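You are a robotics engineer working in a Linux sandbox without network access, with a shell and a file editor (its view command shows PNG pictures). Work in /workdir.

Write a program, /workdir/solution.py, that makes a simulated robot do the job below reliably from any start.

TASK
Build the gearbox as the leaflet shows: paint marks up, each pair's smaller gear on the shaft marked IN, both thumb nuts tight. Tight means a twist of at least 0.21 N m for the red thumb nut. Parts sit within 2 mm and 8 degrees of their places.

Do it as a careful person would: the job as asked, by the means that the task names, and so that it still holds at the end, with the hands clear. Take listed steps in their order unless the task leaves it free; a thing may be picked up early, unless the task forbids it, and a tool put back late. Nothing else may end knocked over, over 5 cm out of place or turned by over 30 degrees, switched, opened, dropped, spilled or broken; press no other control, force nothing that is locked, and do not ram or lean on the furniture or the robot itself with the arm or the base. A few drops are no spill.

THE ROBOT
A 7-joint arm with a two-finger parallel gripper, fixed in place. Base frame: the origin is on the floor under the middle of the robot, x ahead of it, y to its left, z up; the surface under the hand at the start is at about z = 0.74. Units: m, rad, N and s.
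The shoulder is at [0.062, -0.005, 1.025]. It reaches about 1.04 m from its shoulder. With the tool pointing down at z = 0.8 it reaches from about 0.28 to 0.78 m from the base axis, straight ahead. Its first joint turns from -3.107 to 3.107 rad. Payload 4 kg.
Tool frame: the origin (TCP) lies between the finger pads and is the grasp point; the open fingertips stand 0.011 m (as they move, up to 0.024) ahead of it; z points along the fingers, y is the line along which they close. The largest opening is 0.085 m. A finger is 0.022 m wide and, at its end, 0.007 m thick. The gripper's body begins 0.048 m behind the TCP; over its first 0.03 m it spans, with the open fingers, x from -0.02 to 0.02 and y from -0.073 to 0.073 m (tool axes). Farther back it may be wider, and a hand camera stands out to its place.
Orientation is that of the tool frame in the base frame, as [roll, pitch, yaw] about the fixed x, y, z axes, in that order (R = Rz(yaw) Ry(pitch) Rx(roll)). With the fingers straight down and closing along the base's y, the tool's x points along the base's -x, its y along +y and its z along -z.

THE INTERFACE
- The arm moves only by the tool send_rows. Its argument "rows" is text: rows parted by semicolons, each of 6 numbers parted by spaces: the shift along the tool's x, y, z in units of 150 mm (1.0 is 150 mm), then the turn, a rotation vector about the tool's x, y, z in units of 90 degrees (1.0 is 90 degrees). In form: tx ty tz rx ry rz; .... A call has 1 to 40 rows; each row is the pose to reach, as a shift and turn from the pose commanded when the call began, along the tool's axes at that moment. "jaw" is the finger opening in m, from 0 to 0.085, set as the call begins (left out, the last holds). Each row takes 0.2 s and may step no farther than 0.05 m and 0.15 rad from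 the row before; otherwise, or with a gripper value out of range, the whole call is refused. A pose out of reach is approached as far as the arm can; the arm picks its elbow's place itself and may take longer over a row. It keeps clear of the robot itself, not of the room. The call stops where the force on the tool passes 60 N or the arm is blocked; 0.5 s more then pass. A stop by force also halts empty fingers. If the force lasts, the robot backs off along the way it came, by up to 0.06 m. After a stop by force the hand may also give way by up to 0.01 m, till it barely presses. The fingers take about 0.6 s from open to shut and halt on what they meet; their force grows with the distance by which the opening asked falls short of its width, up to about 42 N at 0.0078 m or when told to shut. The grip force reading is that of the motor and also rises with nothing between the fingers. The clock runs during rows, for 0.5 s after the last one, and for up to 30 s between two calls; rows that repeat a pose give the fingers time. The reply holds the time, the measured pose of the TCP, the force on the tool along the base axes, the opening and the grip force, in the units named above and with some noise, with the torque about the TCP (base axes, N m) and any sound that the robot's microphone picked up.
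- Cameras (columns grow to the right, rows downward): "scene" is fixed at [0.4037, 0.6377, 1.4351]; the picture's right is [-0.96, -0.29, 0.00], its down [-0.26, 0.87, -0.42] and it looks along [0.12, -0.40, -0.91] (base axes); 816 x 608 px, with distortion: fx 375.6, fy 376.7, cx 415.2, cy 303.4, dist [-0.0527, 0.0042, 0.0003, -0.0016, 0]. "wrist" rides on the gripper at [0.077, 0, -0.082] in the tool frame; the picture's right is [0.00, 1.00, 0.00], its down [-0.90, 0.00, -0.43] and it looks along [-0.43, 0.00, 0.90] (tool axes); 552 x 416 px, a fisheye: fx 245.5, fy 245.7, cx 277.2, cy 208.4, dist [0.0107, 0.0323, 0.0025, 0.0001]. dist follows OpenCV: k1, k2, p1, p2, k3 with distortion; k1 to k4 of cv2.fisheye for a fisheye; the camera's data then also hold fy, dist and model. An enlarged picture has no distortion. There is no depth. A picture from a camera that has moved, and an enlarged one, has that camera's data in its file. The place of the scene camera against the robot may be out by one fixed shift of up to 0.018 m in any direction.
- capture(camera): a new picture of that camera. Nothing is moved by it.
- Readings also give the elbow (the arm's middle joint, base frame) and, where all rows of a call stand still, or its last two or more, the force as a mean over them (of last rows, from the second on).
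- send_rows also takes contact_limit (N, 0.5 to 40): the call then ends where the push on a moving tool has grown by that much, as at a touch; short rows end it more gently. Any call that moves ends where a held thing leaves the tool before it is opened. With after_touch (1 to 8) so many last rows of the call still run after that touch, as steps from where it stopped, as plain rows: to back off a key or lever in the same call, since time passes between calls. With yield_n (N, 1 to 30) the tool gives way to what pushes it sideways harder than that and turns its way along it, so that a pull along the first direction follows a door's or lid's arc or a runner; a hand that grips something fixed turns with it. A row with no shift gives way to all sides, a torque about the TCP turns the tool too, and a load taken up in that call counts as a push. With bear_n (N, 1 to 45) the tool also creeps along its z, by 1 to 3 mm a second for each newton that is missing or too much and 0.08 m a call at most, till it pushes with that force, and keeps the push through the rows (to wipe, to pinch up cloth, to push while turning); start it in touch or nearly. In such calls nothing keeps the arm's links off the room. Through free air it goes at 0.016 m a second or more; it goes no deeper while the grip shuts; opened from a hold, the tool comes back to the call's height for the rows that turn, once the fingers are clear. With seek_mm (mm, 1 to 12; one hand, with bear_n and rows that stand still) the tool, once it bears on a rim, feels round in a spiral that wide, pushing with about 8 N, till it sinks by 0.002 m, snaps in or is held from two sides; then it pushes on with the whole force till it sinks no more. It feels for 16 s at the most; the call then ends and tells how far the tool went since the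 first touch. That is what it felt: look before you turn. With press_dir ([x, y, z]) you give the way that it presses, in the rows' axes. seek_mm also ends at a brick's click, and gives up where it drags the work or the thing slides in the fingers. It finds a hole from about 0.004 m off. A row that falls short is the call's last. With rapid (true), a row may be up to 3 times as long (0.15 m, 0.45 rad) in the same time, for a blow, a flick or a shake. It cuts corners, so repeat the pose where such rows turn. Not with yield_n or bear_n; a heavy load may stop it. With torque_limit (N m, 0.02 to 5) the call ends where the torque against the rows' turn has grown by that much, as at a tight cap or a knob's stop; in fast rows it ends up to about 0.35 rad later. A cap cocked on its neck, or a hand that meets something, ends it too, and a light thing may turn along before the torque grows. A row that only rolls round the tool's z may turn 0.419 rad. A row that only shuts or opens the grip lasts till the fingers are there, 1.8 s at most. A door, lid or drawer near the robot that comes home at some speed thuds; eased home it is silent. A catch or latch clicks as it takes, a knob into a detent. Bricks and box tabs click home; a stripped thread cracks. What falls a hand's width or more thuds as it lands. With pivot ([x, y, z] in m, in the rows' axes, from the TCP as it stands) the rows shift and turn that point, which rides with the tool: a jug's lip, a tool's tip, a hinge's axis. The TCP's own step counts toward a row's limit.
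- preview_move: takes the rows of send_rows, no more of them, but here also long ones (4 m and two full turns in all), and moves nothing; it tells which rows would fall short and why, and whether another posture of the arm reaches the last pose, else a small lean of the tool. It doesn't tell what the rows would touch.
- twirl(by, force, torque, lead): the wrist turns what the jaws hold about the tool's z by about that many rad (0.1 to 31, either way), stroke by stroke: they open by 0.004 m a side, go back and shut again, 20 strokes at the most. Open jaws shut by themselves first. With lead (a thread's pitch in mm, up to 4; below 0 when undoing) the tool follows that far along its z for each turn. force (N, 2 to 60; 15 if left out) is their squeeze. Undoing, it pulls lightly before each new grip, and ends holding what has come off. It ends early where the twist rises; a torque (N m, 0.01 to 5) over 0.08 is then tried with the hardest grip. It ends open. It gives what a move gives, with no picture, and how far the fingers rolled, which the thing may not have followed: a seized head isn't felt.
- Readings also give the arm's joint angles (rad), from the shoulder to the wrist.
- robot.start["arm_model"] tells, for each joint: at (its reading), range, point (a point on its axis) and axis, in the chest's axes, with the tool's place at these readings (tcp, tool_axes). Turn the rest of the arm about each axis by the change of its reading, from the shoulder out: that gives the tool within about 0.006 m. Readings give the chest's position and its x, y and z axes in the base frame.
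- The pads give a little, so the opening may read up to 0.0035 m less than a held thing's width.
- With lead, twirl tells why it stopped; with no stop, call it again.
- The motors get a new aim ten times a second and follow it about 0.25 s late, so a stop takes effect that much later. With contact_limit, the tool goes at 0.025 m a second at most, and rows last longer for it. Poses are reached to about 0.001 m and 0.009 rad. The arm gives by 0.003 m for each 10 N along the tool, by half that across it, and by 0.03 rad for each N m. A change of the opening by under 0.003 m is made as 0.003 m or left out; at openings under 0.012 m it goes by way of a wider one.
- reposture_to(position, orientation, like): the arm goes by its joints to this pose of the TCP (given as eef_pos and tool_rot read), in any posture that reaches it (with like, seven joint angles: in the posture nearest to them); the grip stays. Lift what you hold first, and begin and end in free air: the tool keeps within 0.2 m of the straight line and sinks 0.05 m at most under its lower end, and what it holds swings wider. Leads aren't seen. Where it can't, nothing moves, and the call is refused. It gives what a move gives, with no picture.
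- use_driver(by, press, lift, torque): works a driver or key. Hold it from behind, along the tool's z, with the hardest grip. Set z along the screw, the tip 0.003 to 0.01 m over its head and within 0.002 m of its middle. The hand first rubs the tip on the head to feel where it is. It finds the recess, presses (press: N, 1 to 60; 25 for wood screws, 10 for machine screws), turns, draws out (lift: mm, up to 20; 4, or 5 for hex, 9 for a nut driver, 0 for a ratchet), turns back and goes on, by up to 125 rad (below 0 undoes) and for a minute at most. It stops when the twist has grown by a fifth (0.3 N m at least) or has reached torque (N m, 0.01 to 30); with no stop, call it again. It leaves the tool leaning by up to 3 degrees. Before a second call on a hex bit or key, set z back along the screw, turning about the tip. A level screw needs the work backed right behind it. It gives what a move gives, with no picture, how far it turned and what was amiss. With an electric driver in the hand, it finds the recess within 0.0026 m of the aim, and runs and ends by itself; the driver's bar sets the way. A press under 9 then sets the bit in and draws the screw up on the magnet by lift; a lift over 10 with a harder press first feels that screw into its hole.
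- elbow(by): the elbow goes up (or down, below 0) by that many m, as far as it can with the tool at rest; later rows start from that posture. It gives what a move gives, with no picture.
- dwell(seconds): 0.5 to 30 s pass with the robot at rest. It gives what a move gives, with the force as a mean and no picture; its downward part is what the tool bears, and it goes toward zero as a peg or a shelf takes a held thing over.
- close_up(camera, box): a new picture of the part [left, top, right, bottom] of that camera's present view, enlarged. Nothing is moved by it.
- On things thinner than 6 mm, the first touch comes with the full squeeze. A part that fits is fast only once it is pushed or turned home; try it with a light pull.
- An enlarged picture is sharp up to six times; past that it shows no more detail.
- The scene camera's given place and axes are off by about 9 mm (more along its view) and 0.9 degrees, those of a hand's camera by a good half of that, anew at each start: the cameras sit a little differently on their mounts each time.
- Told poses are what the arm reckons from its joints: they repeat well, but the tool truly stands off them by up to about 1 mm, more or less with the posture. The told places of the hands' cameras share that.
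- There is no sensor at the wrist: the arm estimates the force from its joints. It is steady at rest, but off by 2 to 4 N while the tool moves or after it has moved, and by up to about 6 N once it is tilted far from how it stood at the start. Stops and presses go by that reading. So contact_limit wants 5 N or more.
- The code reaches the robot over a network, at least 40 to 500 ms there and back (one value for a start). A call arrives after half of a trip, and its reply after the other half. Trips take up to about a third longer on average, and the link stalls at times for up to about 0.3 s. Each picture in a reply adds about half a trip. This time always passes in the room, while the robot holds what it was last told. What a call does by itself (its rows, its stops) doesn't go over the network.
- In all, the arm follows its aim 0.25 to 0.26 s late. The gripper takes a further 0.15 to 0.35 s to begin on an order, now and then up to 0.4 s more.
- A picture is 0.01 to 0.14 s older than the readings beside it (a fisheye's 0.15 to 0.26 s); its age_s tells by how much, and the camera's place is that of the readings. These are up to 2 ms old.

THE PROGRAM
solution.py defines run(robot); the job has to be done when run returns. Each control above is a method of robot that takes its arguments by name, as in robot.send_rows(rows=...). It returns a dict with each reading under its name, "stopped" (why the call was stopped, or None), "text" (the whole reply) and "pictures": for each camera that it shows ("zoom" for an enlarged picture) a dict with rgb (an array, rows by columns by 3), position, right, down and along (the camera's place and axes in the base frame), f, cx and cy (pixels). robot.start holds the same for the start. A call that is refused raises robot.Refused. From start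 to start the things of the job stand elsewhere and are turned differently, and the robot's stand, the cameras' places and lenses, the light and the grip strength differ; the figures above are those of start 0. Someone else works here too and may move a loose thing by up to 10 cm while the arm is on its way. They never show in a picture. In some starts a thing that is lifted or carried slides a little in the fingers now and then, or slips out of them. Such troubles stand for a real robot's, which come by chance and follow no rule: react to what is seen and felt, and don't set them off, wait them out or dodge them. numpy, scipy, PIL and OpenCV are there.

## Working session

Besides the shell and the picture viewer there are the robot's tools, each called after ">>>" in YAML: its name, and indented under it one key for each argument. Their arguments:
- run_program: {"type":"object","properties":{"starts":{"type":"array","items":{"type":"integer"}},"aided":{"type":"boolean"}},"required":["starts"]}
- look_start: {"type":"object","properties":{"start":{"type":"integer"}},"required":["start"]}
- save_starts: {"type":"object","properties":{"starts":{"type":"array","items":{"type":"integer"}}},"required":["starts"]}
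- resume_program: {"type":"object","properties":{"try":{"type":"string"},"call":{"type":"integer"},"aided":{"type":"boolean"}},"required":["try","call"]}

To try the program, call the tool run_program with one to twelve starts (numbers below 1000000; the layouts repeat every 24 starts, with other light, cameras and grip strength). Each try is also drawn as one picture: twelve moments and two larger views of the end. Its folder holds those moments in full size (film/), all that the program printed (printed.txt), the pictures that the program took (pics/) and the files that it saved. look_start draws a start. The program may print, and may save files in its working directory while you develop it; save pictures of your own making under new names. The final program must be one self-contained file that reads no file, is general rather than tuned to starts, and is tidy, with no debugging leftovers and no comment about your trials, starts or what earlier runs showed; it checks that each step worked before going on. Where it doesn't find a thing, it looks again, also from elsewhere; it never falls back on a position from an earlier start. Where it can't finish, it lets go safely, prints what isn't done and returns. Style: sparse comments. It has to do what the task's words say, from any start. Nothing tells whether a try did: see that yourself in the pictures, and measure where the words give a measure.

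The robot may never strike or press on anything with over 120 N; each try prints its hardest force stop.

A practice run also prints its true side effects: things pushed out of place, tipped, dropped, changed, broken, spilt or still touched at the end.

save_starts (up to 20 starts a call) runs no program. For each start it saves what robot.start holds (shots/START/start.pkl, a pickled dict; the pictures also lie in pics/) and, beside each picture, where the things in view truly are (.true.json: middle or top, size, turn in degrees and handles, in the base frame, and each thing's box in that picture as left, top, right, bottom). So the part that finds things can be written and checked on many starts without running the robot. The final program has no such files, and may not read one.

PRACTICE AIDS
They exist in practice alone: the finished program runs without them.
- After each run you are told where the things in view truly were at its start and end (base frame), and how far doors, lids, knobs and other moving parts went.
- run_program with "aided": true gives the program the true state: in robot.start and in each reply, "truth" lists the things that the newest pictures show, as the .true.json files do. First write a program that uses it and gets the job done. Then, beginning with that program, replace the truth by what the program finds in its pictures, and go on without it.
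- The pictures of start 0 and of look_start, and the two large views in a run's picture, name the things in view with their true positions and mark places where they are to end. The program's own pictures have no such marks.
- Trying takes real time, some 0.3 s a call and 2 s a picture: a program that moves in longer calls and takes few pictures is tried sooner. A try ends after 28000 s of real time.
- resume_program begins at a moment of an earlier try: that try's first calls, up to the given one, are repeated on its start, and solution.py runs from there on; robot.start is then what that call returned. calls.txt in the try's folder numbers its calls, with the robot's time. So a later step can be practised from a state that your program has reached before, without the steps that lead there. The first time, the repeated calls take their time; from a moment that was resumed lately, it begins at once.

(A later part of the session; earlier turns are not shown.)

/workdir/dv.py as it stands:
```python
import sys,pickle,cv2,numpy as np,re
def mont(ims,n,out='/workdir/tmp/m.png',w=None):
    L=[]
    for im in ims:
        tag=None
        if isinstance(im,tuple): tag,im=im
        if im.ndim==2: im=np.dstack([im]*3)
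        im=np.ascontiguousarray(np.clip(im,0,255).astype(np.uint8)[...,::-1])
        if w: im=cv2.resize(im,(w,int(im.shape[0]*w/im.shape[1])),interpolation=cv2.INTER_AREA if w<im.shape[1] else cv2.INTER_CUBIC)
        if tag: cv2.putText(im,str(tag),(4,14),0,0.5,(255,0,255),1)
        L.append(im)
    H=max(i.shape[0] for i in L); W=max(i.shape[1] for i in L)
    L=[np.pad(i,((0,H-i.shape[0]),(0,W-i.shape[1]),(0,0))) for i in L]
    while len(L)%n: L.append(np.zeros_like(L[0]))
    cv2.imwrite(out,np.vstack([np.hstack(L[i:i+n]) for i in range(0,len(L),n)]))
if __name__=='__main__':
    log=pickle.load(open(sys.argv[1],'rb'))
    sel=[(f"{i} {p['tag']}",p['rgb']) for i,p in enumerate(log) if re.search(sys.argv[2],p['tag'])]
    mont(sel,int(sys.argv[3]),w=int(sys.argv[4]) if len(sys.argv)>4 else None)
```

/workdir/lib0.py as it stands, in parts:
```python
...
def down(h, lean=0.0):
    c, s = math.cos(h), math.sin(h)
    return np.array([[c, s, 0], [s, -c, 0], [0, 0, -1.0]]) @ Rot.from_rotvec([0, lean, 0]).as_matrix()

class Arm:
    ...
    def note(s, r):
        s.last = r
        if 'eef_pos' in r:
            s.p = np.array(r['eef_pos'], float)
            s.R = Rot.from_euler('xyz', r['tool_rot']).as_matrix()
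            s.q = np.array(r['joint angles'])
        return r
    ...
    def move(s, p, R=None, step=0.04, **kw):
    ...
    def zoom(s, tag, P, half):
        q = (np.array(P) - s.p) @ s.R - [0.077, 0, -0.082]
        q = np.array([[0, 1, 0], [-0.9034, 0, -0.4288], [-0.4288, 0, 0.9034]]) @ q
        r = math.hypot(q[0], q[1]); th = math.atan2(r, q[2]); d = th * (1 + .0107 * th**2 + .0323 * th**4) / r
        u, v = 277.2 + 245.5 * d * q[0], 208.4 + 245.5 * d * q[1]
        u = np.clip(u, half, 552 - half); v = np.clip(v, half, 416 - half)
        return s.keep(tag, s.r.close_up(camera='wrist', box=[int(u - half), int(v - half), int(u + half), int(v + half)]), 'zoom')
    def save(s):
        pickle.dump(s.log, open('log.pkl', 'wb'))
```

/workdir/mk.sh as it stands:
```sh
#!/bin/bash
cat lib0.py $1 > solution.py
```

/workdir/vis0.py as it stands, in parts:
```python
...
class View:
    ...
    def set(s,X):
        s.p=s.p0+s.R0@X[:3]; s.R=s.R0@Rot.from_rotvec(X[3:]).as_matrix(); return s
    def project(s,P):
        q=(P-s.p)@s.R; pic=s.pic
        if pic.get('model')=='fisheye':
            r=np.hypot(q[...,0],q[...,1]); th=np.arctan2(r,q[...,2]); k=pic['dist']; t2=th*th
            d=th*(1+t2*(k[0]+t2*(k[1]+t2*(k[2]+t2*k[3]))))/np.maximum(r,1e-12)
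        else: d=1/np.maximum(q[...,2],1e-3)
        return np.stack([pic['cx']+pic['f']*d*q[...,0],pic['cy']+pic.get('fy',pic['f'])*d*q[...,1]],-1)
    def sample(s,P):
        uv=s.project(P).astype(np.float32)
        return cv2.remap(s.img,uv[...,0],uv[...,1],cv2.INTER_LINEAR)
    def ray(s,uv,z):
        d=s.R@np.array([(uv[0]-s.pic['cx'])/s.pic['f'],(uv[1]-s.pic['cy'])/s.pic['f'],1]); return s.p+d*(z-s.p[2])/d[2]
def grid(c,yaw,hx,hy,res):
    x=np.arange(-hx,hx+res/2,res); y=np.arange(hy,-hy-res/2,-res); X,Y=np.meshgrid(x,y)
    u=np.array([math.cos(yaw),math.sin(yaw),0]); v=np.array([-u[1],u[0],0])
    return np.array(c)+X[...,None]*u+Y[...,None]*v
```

View /workdir/tmp/m.png

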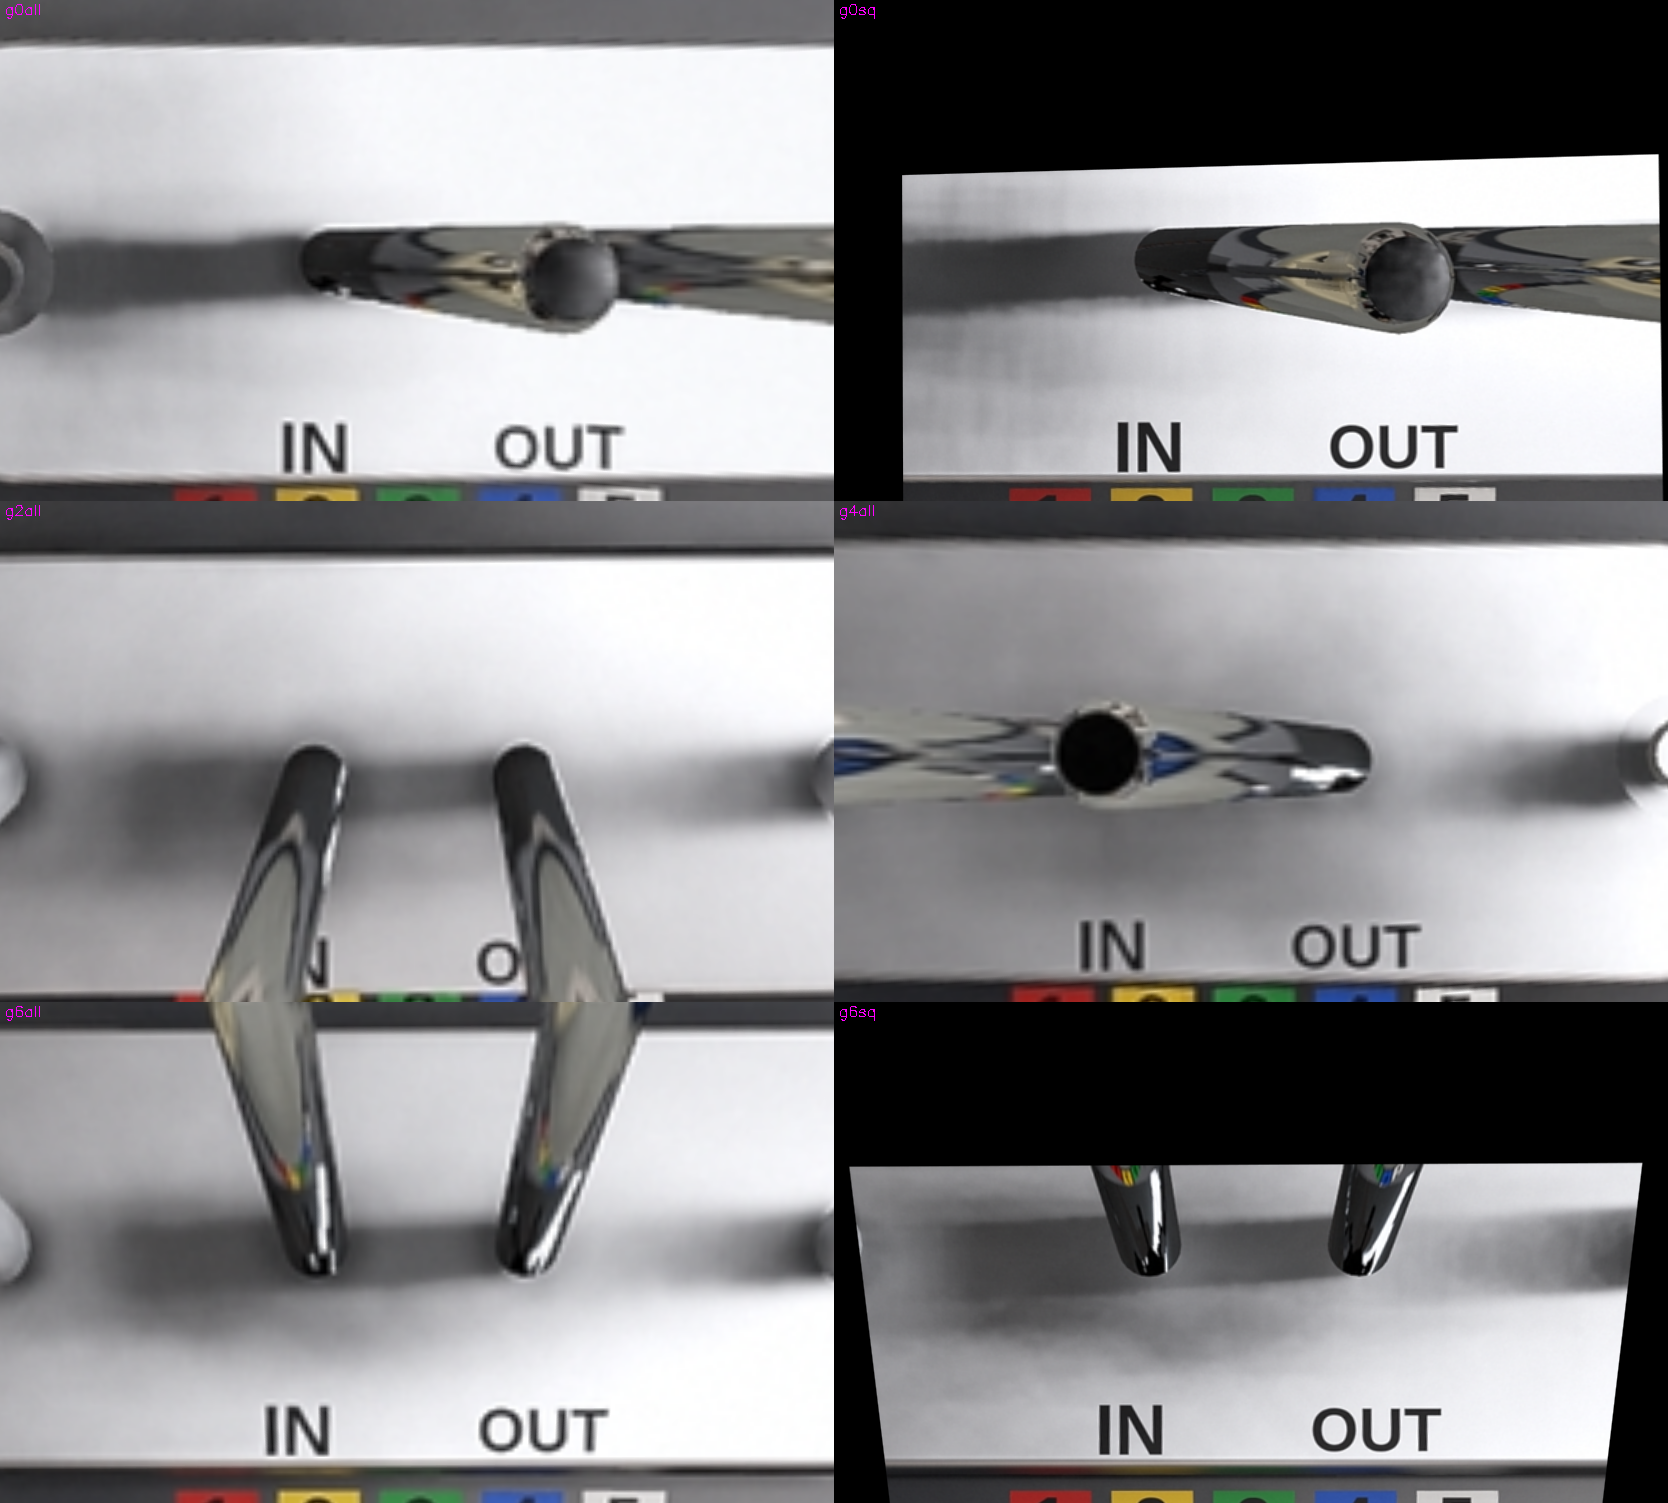

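```bash
cd /workdir; cat > e1.py <<'E'
def run(robot):
    a = Arm(robot)
    try: go(a, robot)
    finally: a.save()
def go(a, robot):
    T = robot.start['truth']
    g = [t for t in T if 'end plate' in t['name']][0]
    c = np.array(g['centre'])*[1,1,0]; yaw = math.radians(g['yaw'])
    u = np.array([math.cos(yaw), math.sin(yaw), 0]); v = np.array([-u[1], u[0], 0])
    a.move(c + 0.97*Z - 0.04*v, down(yaw+math.pi/2))
    for k,(du,dv,z,h,lean) in enumerate([(0,-0.04,0.95,90,0),(0,-0.08,0.91,90,0),(0.04,-0.04,0.91,60,0),(0,-0.05,0.91,0,0),(-0.05,-0.02,0.91,0,0),(0.04,-0.05,0.97,0,0),(0,0,0.91,-45,0),(0,-0.01,0.91,-90,0.3),(0,-0.05,0.91,0,0),(0,-0.05,0.91,180,0),(0.05,-0.02,0.91,180,0),(0,-0.05,0.97,150,0)]):
        a.move(c + du*u+dv*v + z*Z, down(yaw+math.radians(h), -lean))
        a.note(robot.dwell(seconds=0.5))
        a.zoom(f'h{k}top', c+0.86*Z, 60)
        a.zoom(f'h{k}all', c+0.79*Z, 130)
        a.zoom(f'h{k}sq', c+0.75*Z-0.05*v, 60)
        a.zoom(f'h{k}p1', c+0.86*Z-0.08*u, 46)
        a.zoom(f'h{k}p2', c+0.86*Z+0.08*u, 46)
    a.move(c + 0.92*Z - 0.04*v, down(yaw+math.pi/2))
    a.move(c + 0.92*Z, down(yaw))
    p0, R0 = a.p.copy(), a.R.copy()
    def show(t, r):
        a.note(r); print('S', t, np.round((a.p-p0)@R0*1000,1), np.round(Rot.from_matrix(R0.T@a.R).as_rotvec()*1000,0), r['time'], r['contact_force'])
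    for i in range(3): show('dwell', robot.dwell(seconds=1))
    for i in range(3): show('zero', robot.send_rows(rows='0 0 0 0 0 0'))
    for d in (0.0002,)*8+(-0.0002,)*8+(0.001,)*3+(-0.001,)*3+(0.03,-0.03,0.03,-0.03):
        show(f'x{d}', robot.send_rows(rows=f'{d/0.15} 0 0 0 0 0'))
    for d in (0.0003,)*5+(-0.0003,)*5:
        show(f'y{d}', robot.send_rows(rows=f'0 {d/0.15} 0 0 0 0'))
    for d in (0.03,-0.03)+(0.003,)*10:
        show(f'z{d}', robot.send_rows(rows=f'0 0 {-d/0.15} 0 0 0'))
        if abs(d) > .01:
            for i in range(3): show('dwell', robot.dwell(seconds=1))
E
./mk.sh e1.py
```

```text
(no output)
```

>>> run_program:
  starts: [1,7]
  aided: true

```text
start 1: the program ran to its end; ended at 122 s after 147 calls; force stops 0; side effects: none; picture: runs/006_start1/film.png
truly, at the start (base frame, m): gearbox end plate middle [0.569, 0.261, 0.806], turned -45.0 degrees; bronze bush middle [0.633, 0.032, 0.748], turned -45.0 degrees; bronze bush middle [0.67, 0.055, 0.748], turned -112.0 degrees; small red marked gear middle [0.291, 0.337, 0.75], turned 131.0 degrees; large red marked gear middle [0.341, 0.553, 0.75], turned -45.0 degrees; small yellow marked gear middle [0.262, 0.426, 0.75], turned 9.0 degrees; large yellow marked gear middle [0.41, 0.368, 0.75], turned -45.0 degrees; small green marked gear middle [0.361, 0.304, 0.75], turned -45.0 degrees; large green marked gear middle [0.163, 0.39, 0.746], turned -98.0 degrees; small blue marked gear middle [0.217, 0.326, 0.746], turned -25.0 degrees; large blue marked gear middle [0.404, 0.489, 0.75], turned -45.0 degrees; white marked gear middle [0.225, 0.603, 0.746], turned -148.0 degrees; white marked gear middle [0.499, 0.424, 0.75], turned 148.0 degrees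; black spacer middle [0.675, -0.01, 0.75], turned -45.0 degrees; black spacer middle [0.769, -0.033, 0.75], turned -45.0 degrees; bearing plate middle [0.855, 0.128, 0.758], turned 44.0 degrees
truly, at the end (base frame, m): gearbox end plate middle [0.569, 0.261, 0.806], turned -45.0 degrees; bronze bush middle [0.633, 0.032, 0.748], turned -45.0 degrees; bronze bush middle [0.67, 0.055, 0.748], turned -112.0 degrees; small red marked gear middle [0.291, 0.337, 0.75], turned 131.0 degrees; large red marked gear middle [0.341, 0.553, 0.75], turned -45.0 degrees; small yellow marked gear middle [0.262, 0.426, 0.75], turned 9.0 degrees; large yellow marked gear middle [0.41, 0.368, 0.75], turned -45.0 degrees; small green marked gear middle [0.361, 0.304, 0.75], turned -45.0 degrees; large green marked gear middle [0.163, 0.39, 0.746], turned -98.0 degrees; small blue marked gear middle [0.217, 0.326, 0.746], turned -25.0 degrees; large blue marked gear middle [0.404, 0.489, 0.75], turned -45.0 degrees; white marked gear middle [0.225, 0.603, 0.746], turned -148.0 degrees; white marked gear middle [0.499, 0.424, 0.75], turned 148.0 degrees; black spacer middle [0.675, -0.01, 0.75], turned -45.0 degrees; black spacer middle [0.769, -0.033, 0.75], turned -45.0 degrees; bearing plate middle [0.855, 0.128, 0.758], turned 44.0 degrees
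7, -0.8]
S x-0.0002 [-0.6  0.4 -0.4] [1. 0. 3.] 81.4 [0.8, 0.6, -0.8]
S x-0.0002 [-0.6  0.4 -0.3] [0. 0. 3.] 82.3 [0.8, 0.6, -0.9]
S x-0.0002 [-0.6  0.4 -0.3] [0. 0. 3.] 83.2 [0.8, 0.6, -0.9]
S x0.001 [ 0.6 -0.1 -0.2] [0. 0. 3.] 84.0 [0.5, 0.6, -0.8]
S x0.001 [ 1.6 -0.2 -0.1] [0. 0. 3.] 84.9 [0.4, 0.3, -0.8]
S x0.001 [2.8 0.9 0.1] [0. 0. 3.] 85.8 [0.1, 0.7, -1.0]
S x-0.001 [ 1.   0.1 -0.3] [1. 0. 3.] 86.7 [0.2, 0.1, -1.1]
S x-0.001 [-0.1  0.2  0.2] [0. 1. 3.] 87.5 [0.5, 0.2, -0.8]
S x-0.001 [-0.8  0.6 -0. ] [1. 1. 3.] 88.4 [0.4, 0.2, -0.8]
S x0.03 [29.1  1.  -0.3] [1. 4. 2.] 89.5 [0.5, 0.2, -1.2]
S x-0.03 [-0.6  0.4 -0.7] [3. 9. 3.] 90.3 [0.8, 0.8, -2.9]
S x0.03 [29.1  0.2 -0.9] [1. 3. 2.] 91.2 [0.7, -0.2, -1.7]
S x-0.03 [-0.4  1.  -0.4] [3. 9. 4.] 92.2 [0.9, 0.1, -1.8]
S y0.0003 [-0.6  0.8 -0.4] [3. 6. 1.] 93.1 [0.9, 0.4, -1.7]
S y0.0003 [-0.6  0.8 -0.4] [3. 6. 1.] 93.9 [0.8, 0.3, -1.7]
S y0.0003 [-0.4  1.7 -0.4] [3. 6. 1.] 94.8 [0.6, 0.2, -1.3]
S y0.0003 [-0.4  1.7 -0.4] [3. 6. 1.] 95.7 [0.6, 0.2, -1.3]
S y0.0003 [-0.4  1.7 -0.4] [3. 6. 1.] 96.5 [0.6, 0.3, -1.2]
S y-0.0003 [-0.4  1.7 -0.4] [3. 6. 1.] 97.4 [0.6, 0.2, -1.3]
S y-0.0003 [-0.5  1.6 -0.4] [3. 6. 1.] 98.3 [0.5, 0.2, -1.3]
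S y-0.0003 [-0.7  0.6 -0.6] [2. 6. 1.] 99.2 [0.4, 0.5, -0.9]
S y-0.0003 [-0.5  0.9 -0.8] [3. 6. 1.] 100.1 [0.2, 0.6, -1.0]
S y-0.0003 [-0.5  0.9 -0.7] [3. 6. 1.] 100.9 [0.2, 0.6, -1.0]
S z0.03 [ -0.3   0.9 -31.2] [3. 7. 1.] 101.8 [-0.3, -0.3, -0.7]
S dwell [ -0.6   0.9 -30.7] [2. 6. 1.] 103.5 [-0.3, -0.2, -0.8]
S dwell [ -0.6   0.9 -30.8] [3. 6. 1.] 105.1 [-0.2, -0.1, -0.8]
S dwell [ -0.6   0.9 -30.8] [3. 6. 1.] 106.8 [-0.2, -0.2, -0.9]
S z-0.03 [-0.6  0.1  0.1] [2. 6. 1.] 107.8 [-1.1, 0.8, 0.3]
S dwell [-0.5  0.1 -0.4] [3. 6. 1.] 109.5 [-1.1, 0.7, 0.2]
S dwell [-0.5  0.1 -0.3] [3. 6. 1.] 111.1 [-1.1, 0.7, 0.2]
S dwell [-0.5  0.1 -0.3] [3. 6. 1.] 112.8 [-1.1, 0.7, 0.2]
S z0.003 [-0.4  0.2 -3.8] [3. 6. 1.] 113.7 [-0.7, 0.4, 0.1]
S z0.003 [-0.5 -0.1 -7. ] [3. 6. 1.] 114.5 [0.1, 0.9, 0.1]
S z0.003 [-0.5  0.1 -9.4] [3. 6. 1.] 115.4 [0.4, 0.9, 0.1]
S z0.003 [ -0.3   0.1 -12.8] [3. 6. 1.] 116.3 [1.0, 0.8, -1.1]
S z0.003 [ -0.6   0.1 -15.7] [3. 6. 1.] 117.2 [1.6, 0.8, -0.6]
S z0.003 [ -0.6   0.3 -17.9] [3. 6. 1.] 118.1 [1.8, 1.4, -0.4]
S z0.003 [ -0.7   0.3 -21.4] [3. 6. 1.] 119.0 [1.8, 0.9, -0.8]
S z0.003 [ -1.    0.2 -24.8] [3. 6. 1.] 119.8 [1.3, 1.0, -1.1]
S z0.003 [ -0.7   0.2 -27.2] [3. 6. 1.] 120.7 [1.5, 1.6, -1.4]
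S z0.003 [ -0.6   0.3 -30.6] [3. 6. 1.] 121.6 [1.5, 1.4, -1.2]

start 7: the program ran to its end; ended at 107 s after 147 calls; force stops 0; side effects: none; picture: runs/006_start7/film.png
truly, at the start (base frame, m): gearbox end plate middle [0.469, 0.289, 0.806], turned -36.0 degrees; bronze bush middle [0.527, 0.067, 0.748], turned -45.0 degrees; bronze bush middle [0.622, 0.056, 0.748], turned 23.0 degrees; small red marked gear middle [0.134, 0.346, 0.746], turned -90.0 degrees; large red marked gear middle [0.342, 0.615, 0.746], turned -167.0 degrees; small yellow marked gear middle [0.082, 0.491, 0.75], turned -47.0 degrees; large yellow marked gear middle [0.304, 0.403, 0.75], turned -45.0 degrees; small green marked gear middle [0.255, 0.339, 0.75], turned -45.0 degrees; large green marked gear middle [0.133, 0.53, 0.75], turned -140.0 degrees; small blue marked gear middle [0.214, 0.38, 0.75], turned -69.0 degrees; large blue marked gear middle [0.298, 0.525, 0.75], turned -45.0 degrees; white marked gear middle [0.24, 0.467, 0.75], turned -45.0 degrees; white marked gear middle [0.362, 0.461, 0.75], turned -45.0 degrees; black spacer middle [0.569, 0.025, 0.75], turned -45.0 degrees; black spacer middle [0.706, -0.004, 0.75], turned -7.0 degrees; bearing plate middle [0.73, 0.151, 0.76], turned -145.0 degrees
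truly, at the end (base frame, m): gearbox end plate middle [0.469, 0.289, 0.806], turned -36.0 degrees; bronze bush middle [0.527, 0.067, 0.748], turned -45.0 degrees; bronze bush middle [0.622, 0.056, 0.748], turned 23.0 degrees; small red marked gear middle [0.134, 0.346, 0.746], turned -90.0 degrees; large red marked gear middle [0.342, 0.615, 0.746], turned -167.0 degrees; small yellow marked gear middle [0.082, 0.491, 0.75], turned -47.0 degrees; large yellow marked gear middle [0.304, 0.403, 0.75], turned -45.0 degrees; small green marked gear middle [0.255, 0.339, 0.75], turned -45.0 degrees; large green marked gear middle [0.133, 0.53, 0.75], turned -140.0 degrees; small blue marked gear middle [0.214, 0.38, 0.75], turned -69.0 degrees; large blue marked gear middle [0.298, 0.525, 0.75], turned -45.0 degrees; white marked gear middle [0.24, 0.467, 0.75], turned -45.0 degrees; white marked gear middle [0.362, 0.461, 0.75], turned -45.0 degrees; black spacer middle [0.569, 0.025, 0.75], turned -45.0 degrees; black spacer middle [0.706, -0.004, 0.75], turned -7.0 degrees; bearing plate middle [0.73, 0.151, 0.76], turned -145.0 degrees
0.0002 [1.3 0.3 0.3] [-0. -0. -2.] 70.7 [0.0, 1.2, 0.1]
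S x-0.0002 [0.1 0.2 0.4] [-0. -0. -2.] 71.5 [-0.1, 0.9, 0.0]
S x0.001 [1.8 0.2 0.1] [-0. -0. -2.] 72.3 [0.3, 0.9, 0.1]
S x0.001 [ 2.5 -0.2  0.3] [-0. -0. -2.] 73.1 [0.4, 1.0, -0.2]
S x0.001 [ 3.5 -0.2  0.3] [-0. -0. -2.] 73.9 [0.6, 1.1, 0.0]
S x-0.001 [ 2.4 -0.1  0.3] [-0. -0. -2.] 74.7 [0.8, 1.0, 0.1]
S x-0.001 [1.3 0.2 0.4] [-0. -0. -2.] 75.5 [1.0, 0.9, 0.1]
S x-0.001 [ 0.3  0.2 -0. ] [-0. -0. -2.] 76.2 [1.2, 0.9, 0.1]
S x0.03 [30.4 -0.7  0.1] [ 1. -3. -3.] 77.0 [-0.2, -0.7, 0.8]
S x-0.03 [ 0.6  0.1 -0.2] [ 2. -0. -4.] 78.0 [1.3, 0.1, -1.8]
S x0.03 [29.9 -0.1  0.2] [ 1. -2. -4.] 78.8 [1.8, 0.1, -0.3]
S x-0.03 [ 1.3  0.1 -0. ] [ 3.  2. -2.] 79.5 [0.6, 0.8, -0.6]
S y0.0003 [ 0.3  0.1 -0.2] [ 1. -0. -2.] 80.3 [0.9, 0.4, -0.6]
S y0.0003 [ 0.3  0.1 -0.3] [ 1. -0. -2.] 81.1 [1.0, 0.5, -0.6]
S y0.0003 [ 0.3  1.1 -0. ] [ 1. -0. -2.] 81.9 [0.6, 0.1, -0.3]
S y0.0003 [0.3 1.1 0.1] [ 1. -0. -2.] 82.7 [0.6, 0.1, -0.2]
S y0.0003 [0.3 1.1 0.1] [ 1. -0. -2.] 83.5 [0.6, 0.1, -0.3]
S y-0.0003 [0.3 1.  0.1] [ 1. -0. -2.] 84.3 [0.6, 0.0, -0.2]
S y-0.0003 [0.3 1.1 0.1] [ 1. -0. -2.] 85.1 [0.6, 0.0, -0.2]
S y-0.0003 [0.3 1.1 0.1] [ 1. -0. -2.] 85.8 [0.7, 0.1, -0.2]
S y-0.0003 [ 0.1  0.2 -0.1] [ 1. -0. -2.] 86.7 [0.6, 0.1, -0.2]
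S y-0.0003 [ 0.2  0.2 -0.1] [ 1. -0. -2.] 87.4 [0.5, 0.1, -0.3]
S z0.03 [  0.6  -0.1 -30.5] [ 3. -0. -2.] 88.2 [0.5, 1.0, -1.5]
S dwell [  0.9   0.1 -30. ] [ 1. -0. -2.] 89.8 [0.5, 0.8, -1.5]
S dwell [  0.9   0.1 -30.1] [ 1. -0. -2.] 91.6 [0.6, 0.8, -1.5]
S dwell [  0.9   0.1 -30.1] [ 1. -0. -2.] 93.2 [0.6, 0.8, -1.6]
S z-0.03 [ 1.2 -0.2  0. ] [ 1. -0. -2.] 94.0 [0.4, 0.2, -1.3]
S dwell [ 0.9 -0.1  0. ] [ 1. -0. -2.] 95.6 [0.4, 0.4, -1.7]
S dwell [ 0.9 -0.1  0. ] [ 1. -0. -2.] 97.1 [0.4, 0.3, -1.6]
S dwell [ 1.  0. -0.] [ 1. -0. -2.] 98.7 [0.5, 0.4, -1.7]
S z0.003 [ 1.   0.2 -2.6] [ 1. -0. -2.] 99.5 [0.9, -0.3, -1.7]
S z0.003 [ 0.8  0.  -5.9] [ 1. -0. -2.] 100.3 [1.3, -0.5, -1.4]
S z0.003 [ 0.8 -0.1 -9.3] [ 1. -0. -2.] 101.1 [1.1, 0.1, -2.1]
S z0.003 [  0.9  -0.1 -12.2] [ 2. -0. -2.] 101.9 [0.8, 0.2, -1.3]
S z0.003 [  0.9  -0.2 -15.3] [ 2. -0. -2.] 102.7 [1.3, 0.2, -1.7]
S z0.003 [  0.9  -0.1 -18.1] [ 1. -0. -2.] 103.4 [1.0, 0.1, -1.8]
S z0.003 [  0.7  -0.4 -21.4] [ 1. -0. -2.] 104.2 [2.0, 0.4, -1.8]
S z0.003 [  0.9  -0.3 -23.4] [ 1. -0. -2.] 105.0 [1.1, -0.2, -1.7]
S z0.003 [  0.8  -0.1 -27.2] [ 3. -0. -2.] 105.8 [0.9, 0.0, -2.4]
S z0.003 [  0.9  -0.1 -29.9] [ 3. -0. -2.] 106.6 [0.8, -0.4, -2.9]
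```

```bash
cd /workdir; ls runs; grep "^S" runs/006_start1/printed.txt
```

```text
003_start1
004_start1
005_start1
006_start1
006_start7
S dwell [-0.4  0.3 -0.2] [0. 1. 3.] 63.1 [0.5, 0.2, -0.8]
S dwell [-0.4  0.3 -0.2] [1. 0. 3.] 64.8 [0.5, 0.2, -0.8]
S dwell [-0.4  0.3 -0.2] [1. 0. 3.] 66.5 [0.5, 0.2, -0.8]
S zero [-0.4  0.3 -0.2] [0. 1. 3.] 67.4 [0.5, 0.2, -0.9]
S zero [-0.4  0.3 -0.2] [1. 1. 3.] 68.2 [0.5, 0.2, -0.9]
S zero [-0.4  0.3 -0.2] [-1.  1.  3.] 69.1 [0.5, 0.2, -0.9]
S x0.0002 [-0.4  0.3 -0.2] [2. 0. 3.] 70.0 [0.5, 0.2, -0.8]
S x0.0002 [-0.4  0.3 -0.2] [0. 0. 3.] 70.8 [0.5, 0.1, -0.9]
S x0.0002 [-0.4  0.3 -0.2] [1. 0. 3.] 71.7 [0.6, 0.1, -0.9]
S x0.0002 [-0.4  0.3 -0.2] [0. 1. 3.] 72.6 [0.5, 0.1, -0.9]
S x0.0002 [ 0.6  0.1 -0.2] [0. 1. 3.] 73.4 [0.5, 0.5, -0.9]
S x0.0002 [ 0.6 -0.  -0.2] [0. 1. 3.] 74.3 [0.5, 0.6, -0.9]
S x0.0002 [ 0.6 -0.  -0.2] [2. 0. 3.] 75.2 [0.5, 0.6, -0.9]
S x0.0002 [ 0.6 -0.  -0.2] [0. 0. 3.] 76.0 [0.5, 0.6, -0.9]
S x-0.0002 [ 0.6 -0.  -0.2] [0. 0. 3.] 76.9 [0.5, 0.6, -0.9]
S x-0.0002 [ 0.6 -0.  -0.2] [0. 0. 3.] 77.8 [0.6, 0.6, -0.9]
S x-0.0002 [ 0.6 -0.  -0.2] [0. 0. 3.] 78.8 [0.6, 0.6, -0.9]
S x-0.0002 [ 0.6 -0.  -0.2] [1. 0. 3.] 79.7 [0.6, 0.6, -0.9]
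S x-0.0002 [-0.7  0.4 -0.2] [0. 0. 3.] 80.5 [0.8, 0.7, -0.8]
S x-0.0002 [-0.6  0.4 -0.4] [1. 0. 3.] 81.4 [0.8, 0.6, -0.8]
S x-0.0002 [-0.6  0.4 -0.3] [0. 0. 3.] 82.3 [0.8, 0.6, -0.9]
S x-0.0002 [-0.6  0.4 -0.3] [0. 0. 3.] 83.2 [0.8, 0.6, -0.9]
S x0.001 [ 0.6 -0.1 -0.2] [0. 0. 3.] 84.0 [0.5, 0.6, -0.8]
S x0.001 [ 1.6 -0.2 -0.1] [0. 0. 3.] 84.9 [0.4, 0.3, -0.8]
S x0.001 [2.8 0.9 0.1] [0. 0. 3.] 85.8 [0.1, 0.7, -1.0]
S x-0.001 [ 1.   0.1 -0.3] [1. 0. 3.] 86.7 [0.2, 0.1, -1.1]
S x-0.001 [-0.1  0.2  0.2] [0. 1. 3.] 87.5 [0.5, 0.2, -0.8]
S x-0.001 [-0.8  0.6 -0. ] [1. 1. 3.] 88.4 [0.4, 0.2, -0.8]
S x0.03 [29.1  1.  -0.3] [1. 4. 2.] 89.5 [0.5, 0.2, -1.2]
S x-0.03 [-0.6  0.4 -0.7] [3. 9. 3.] 90.3 [0.8, 0.8, -2.9]
S x0.03 [29.1  0.2 -0.9] [1. 3. 2.] 91.2 [0.7, -0.2, -1.7]
S x-0.03 [-0.4  1.  -0.4] [3. 9. 4.] 92.2 [0.9, 0.1, -1.8]
S y0.0003 [-0.6  0.8 -0.4] [3. 6. 1.] 93.1 [0.9, 0.4, -1.7]
S y0.0003 [-0.6  0.8 -0.4] [3. 6. 1.] 93.9 [0.8, 0.3, -1.7]
S y0.0003 [-0.4  1.7 -0.4] [3. 6. 1.] 94.8 [0.6, 0.2, -1.3]
S y0.0003 [-0.4  1.7 -0.4] [3. 6. 1.] 95.7 [0.6, 0.2, -1.3]
S y0.0003 [-0.4  1.7 -0.4] [3. 6. 1.] 96.5 [0.6, 0.3, -1.2]
S y-0.0003 [-0.4  1.7 -0.4] [3. 6. 1.] 97.4 [0.6, 0.2, -1.3]
S y-0.0003 [-0.5  1.6 -0.4] [3. 6. 1.] 98.3 [0.5, 0.2, -1.3]
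S y-0.0003 [-0.7  0.6 -0.6] [2. 6. 1.] 99.2 [0.4, 0.5, -0.9]
S y-0.0003 [-0.5  0.9 -0.8] [3. 6. 1.] 100.1 [0.2, 0.6, -1.0]
S y-0.0003 [-0.5  0.9 -0.7] [3. 6. 1.] 100.9 [0.2, 0.6, -1.0]
S z0.03 [ -0.3   0.9 -31.2] [3. 7. 1.] 101.8 [-0.3, -0.3, -0.7]
S dwell [ -0.6   0.9 -30.7] [2. 6. 1.] 103.5 [-0.3, -0.2, -0.8]
S dwell [ -0.6   0.9 -30.8] [3. 6. 1.] 105.1 [-0.2, -0.1, -0.8]
S dwell [ -0.6   0.9 -30.8] [3. 6. 1.] 106.8 [-0.2, -0.2, -0.9]
S z-0.03 [-0.6  0.1  0.1] [2. 6. 1.] 107.8 [-1.1, 0.8, 0.3]
S dwell [-0.5  0.1 -0.4] [3. 6. 1.] 109.5 [-1.1, 0.7, 0.2]
S dwell [-0.5  0.1 -0.3] [3. 6. 1.] 111.1 [-1.1, 0.7, 0.2]
S dwell [-0.5  0.1 -0.3] [3. 6. 1.] 112.8 [-1.1, 0.7, 0.2]
S z0.003 [-0.4  0.2 -3.8] [3. 6. 1.] 113.7 [-0.7, 0.4, 0.1]
S z0.003 [-0.5 -0.1 -7. ] [3. 6. 1.] 114.5 [0.1, 0.9, 0.1]
S z0.003 [-0.5  0.1 -9.4] [3. 6. 1.] 115.4 [0.4, 0.9, 0.1]
S z0.003 [ -0.3   0.1 -12.8] [3. 6. 1.] 116.3 [1.0, 0.8, -1.1]
S z0.003 [ -0.6   0.1 -15.7] [3. 6. 1.] 117.2 [1.6, 0.8, -0.6]
S z0.003 [ -0.6   0.3 -17.9] [3. 6. 1.] 118.1 [1.8, 1.4, -0.4]
S z0.003 [ -0.7   0.3 -21.4] [3. 6. 1.] 119.0 [1.8, 0.9, -0.8]
S z0.003 [ -1.    0.2 -24.8] [3. 6. 1.] 119.8 [1.3, 1.0, -1.1]
S z0.003 [ -0.7   0.2 -27.2] [3. 6. 1.] 120.7 [1.5, 1.6, -1.4]
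S z0.003 [ -0.6   0.3 -30.6] [3. 6. 1.] 121.6 [1.5, 1.4, -1.2]
```

```bash
cd /workdir; cat > geo1.py <<'E'
from vis0 import *
import sys
for run,g in (('006_start1',(0.569,0.261,-45)),('006_start7',(0.469,0.289,-36))):
    log=pickle.load(open(f'runs/{run}/log.pkl','rb'))
    V=[View(p) for p in log if p['tag'].endswith('sq')]
    obs=[]; yaw=math.radians(g[2]); u=np.array([math.cos(yaw),math.sin(yaw)]); w=np.array([-u[1],u[0]])
    for v in V:
        hsv=cv2.cvtColor(v.pic['rgb'],cv2.COLOR_RGB2HSV).astype(int)
        for k,(h,dh) in enumerate([(0,8),(25,8),(66,15),(109,8)]):
            m=((np.abs((hsv[...,0]-h+90)%180-90)<dh)&(hsv[...,1]>130)&(hsv[...,2]>70)).astype(np.uint8)
            for c in cv2.findContours(m,cv2.RETR_EXTERNAL,cv2.CHAIN_APPROX_NONE)[0]:
                if len(c)<30: continue
                W=np.array([v.ray(p[0],0.748) for p in c])
                (x,y),(a,b),ang=cv2.minAreaRect((W[:,:2]*1000).astype(np.float32))
                e=np.array(g[:2])*1000+u*(k-2)*20-w*52
                if np.hypot(x-e[0],y-e[1])<14 and 11.3<min(a,b)<13 and 17>max(a,b)>15:
                    uv=v.project(np.array([x/1000,y/1000,0.748])); obs.append((v,k,uv))
    def res(x):
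        out=[]
        for v,k,uv in obs:
            v.set(x[:6]); P=np.array([x[6]+(k-2)*x[9]*math.cos(x[8]),x[7]+(k-2)*x[9]*math.sin(x[8]),x[10]])
            out.append((v.project(P)-uv)/v.pic['f']*250)
        return np.r_[np.concatenate(out),(x[10]-0.748)*1000]
    r=least_squares(res,[0,0,0,0,0,0,*(g[:2]-w*.052),yaw,.02,.748],loss='soft_l1',f_scale=0.2,x_scale=0.01)
    print(len(obs),r.x,np.std(r.fun), (r.x[6:8]-g[:2])@u,(r.x[6:8]-g[:2])@w)
    np.save(f'tmp/X_{run}.npy',r.x[:6])
    if run=='006_start1':
        ims=[]
        A={p['tag']:View(p,r.x[:6]) for p in log}
        for tag,z in (('h3all',0.748),('h9all',0.748),('h0all',0.748),('h7all',0.748)):
            im=A[tag].sample(grid([*g[:2],z],r.x[8],0.125,0.075,0.00025))
            for x in range(0,1001,40): im[:8,x]=(255,0,0); im[298:303,x]=(255,0,0)
            for y in range(20,601,40): im[y,:8]=(255,0,0); im[y,498:503]=(255,0,0)
            ims.append((tag,im))
        mont(ims,2)
E
python3 geo1.py
```

```text
46 [ 0.002   0.0025 -0.0063 -0.0021 -0.0021 -0.0036  0.5317  0.2232 -0.7848  0.02    0.7512] 0.3602439399876774 0.000370369097456978 -0.05307810982077839
47 [-0.0005  0.0018 -0.0029 -0.0069 -0.0027  0.0018  0.4402  0.2484 -0.6237  0.02    0.7515] 0.36913468536538485 0.0005408262220213879 -0.049782851407615666
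```

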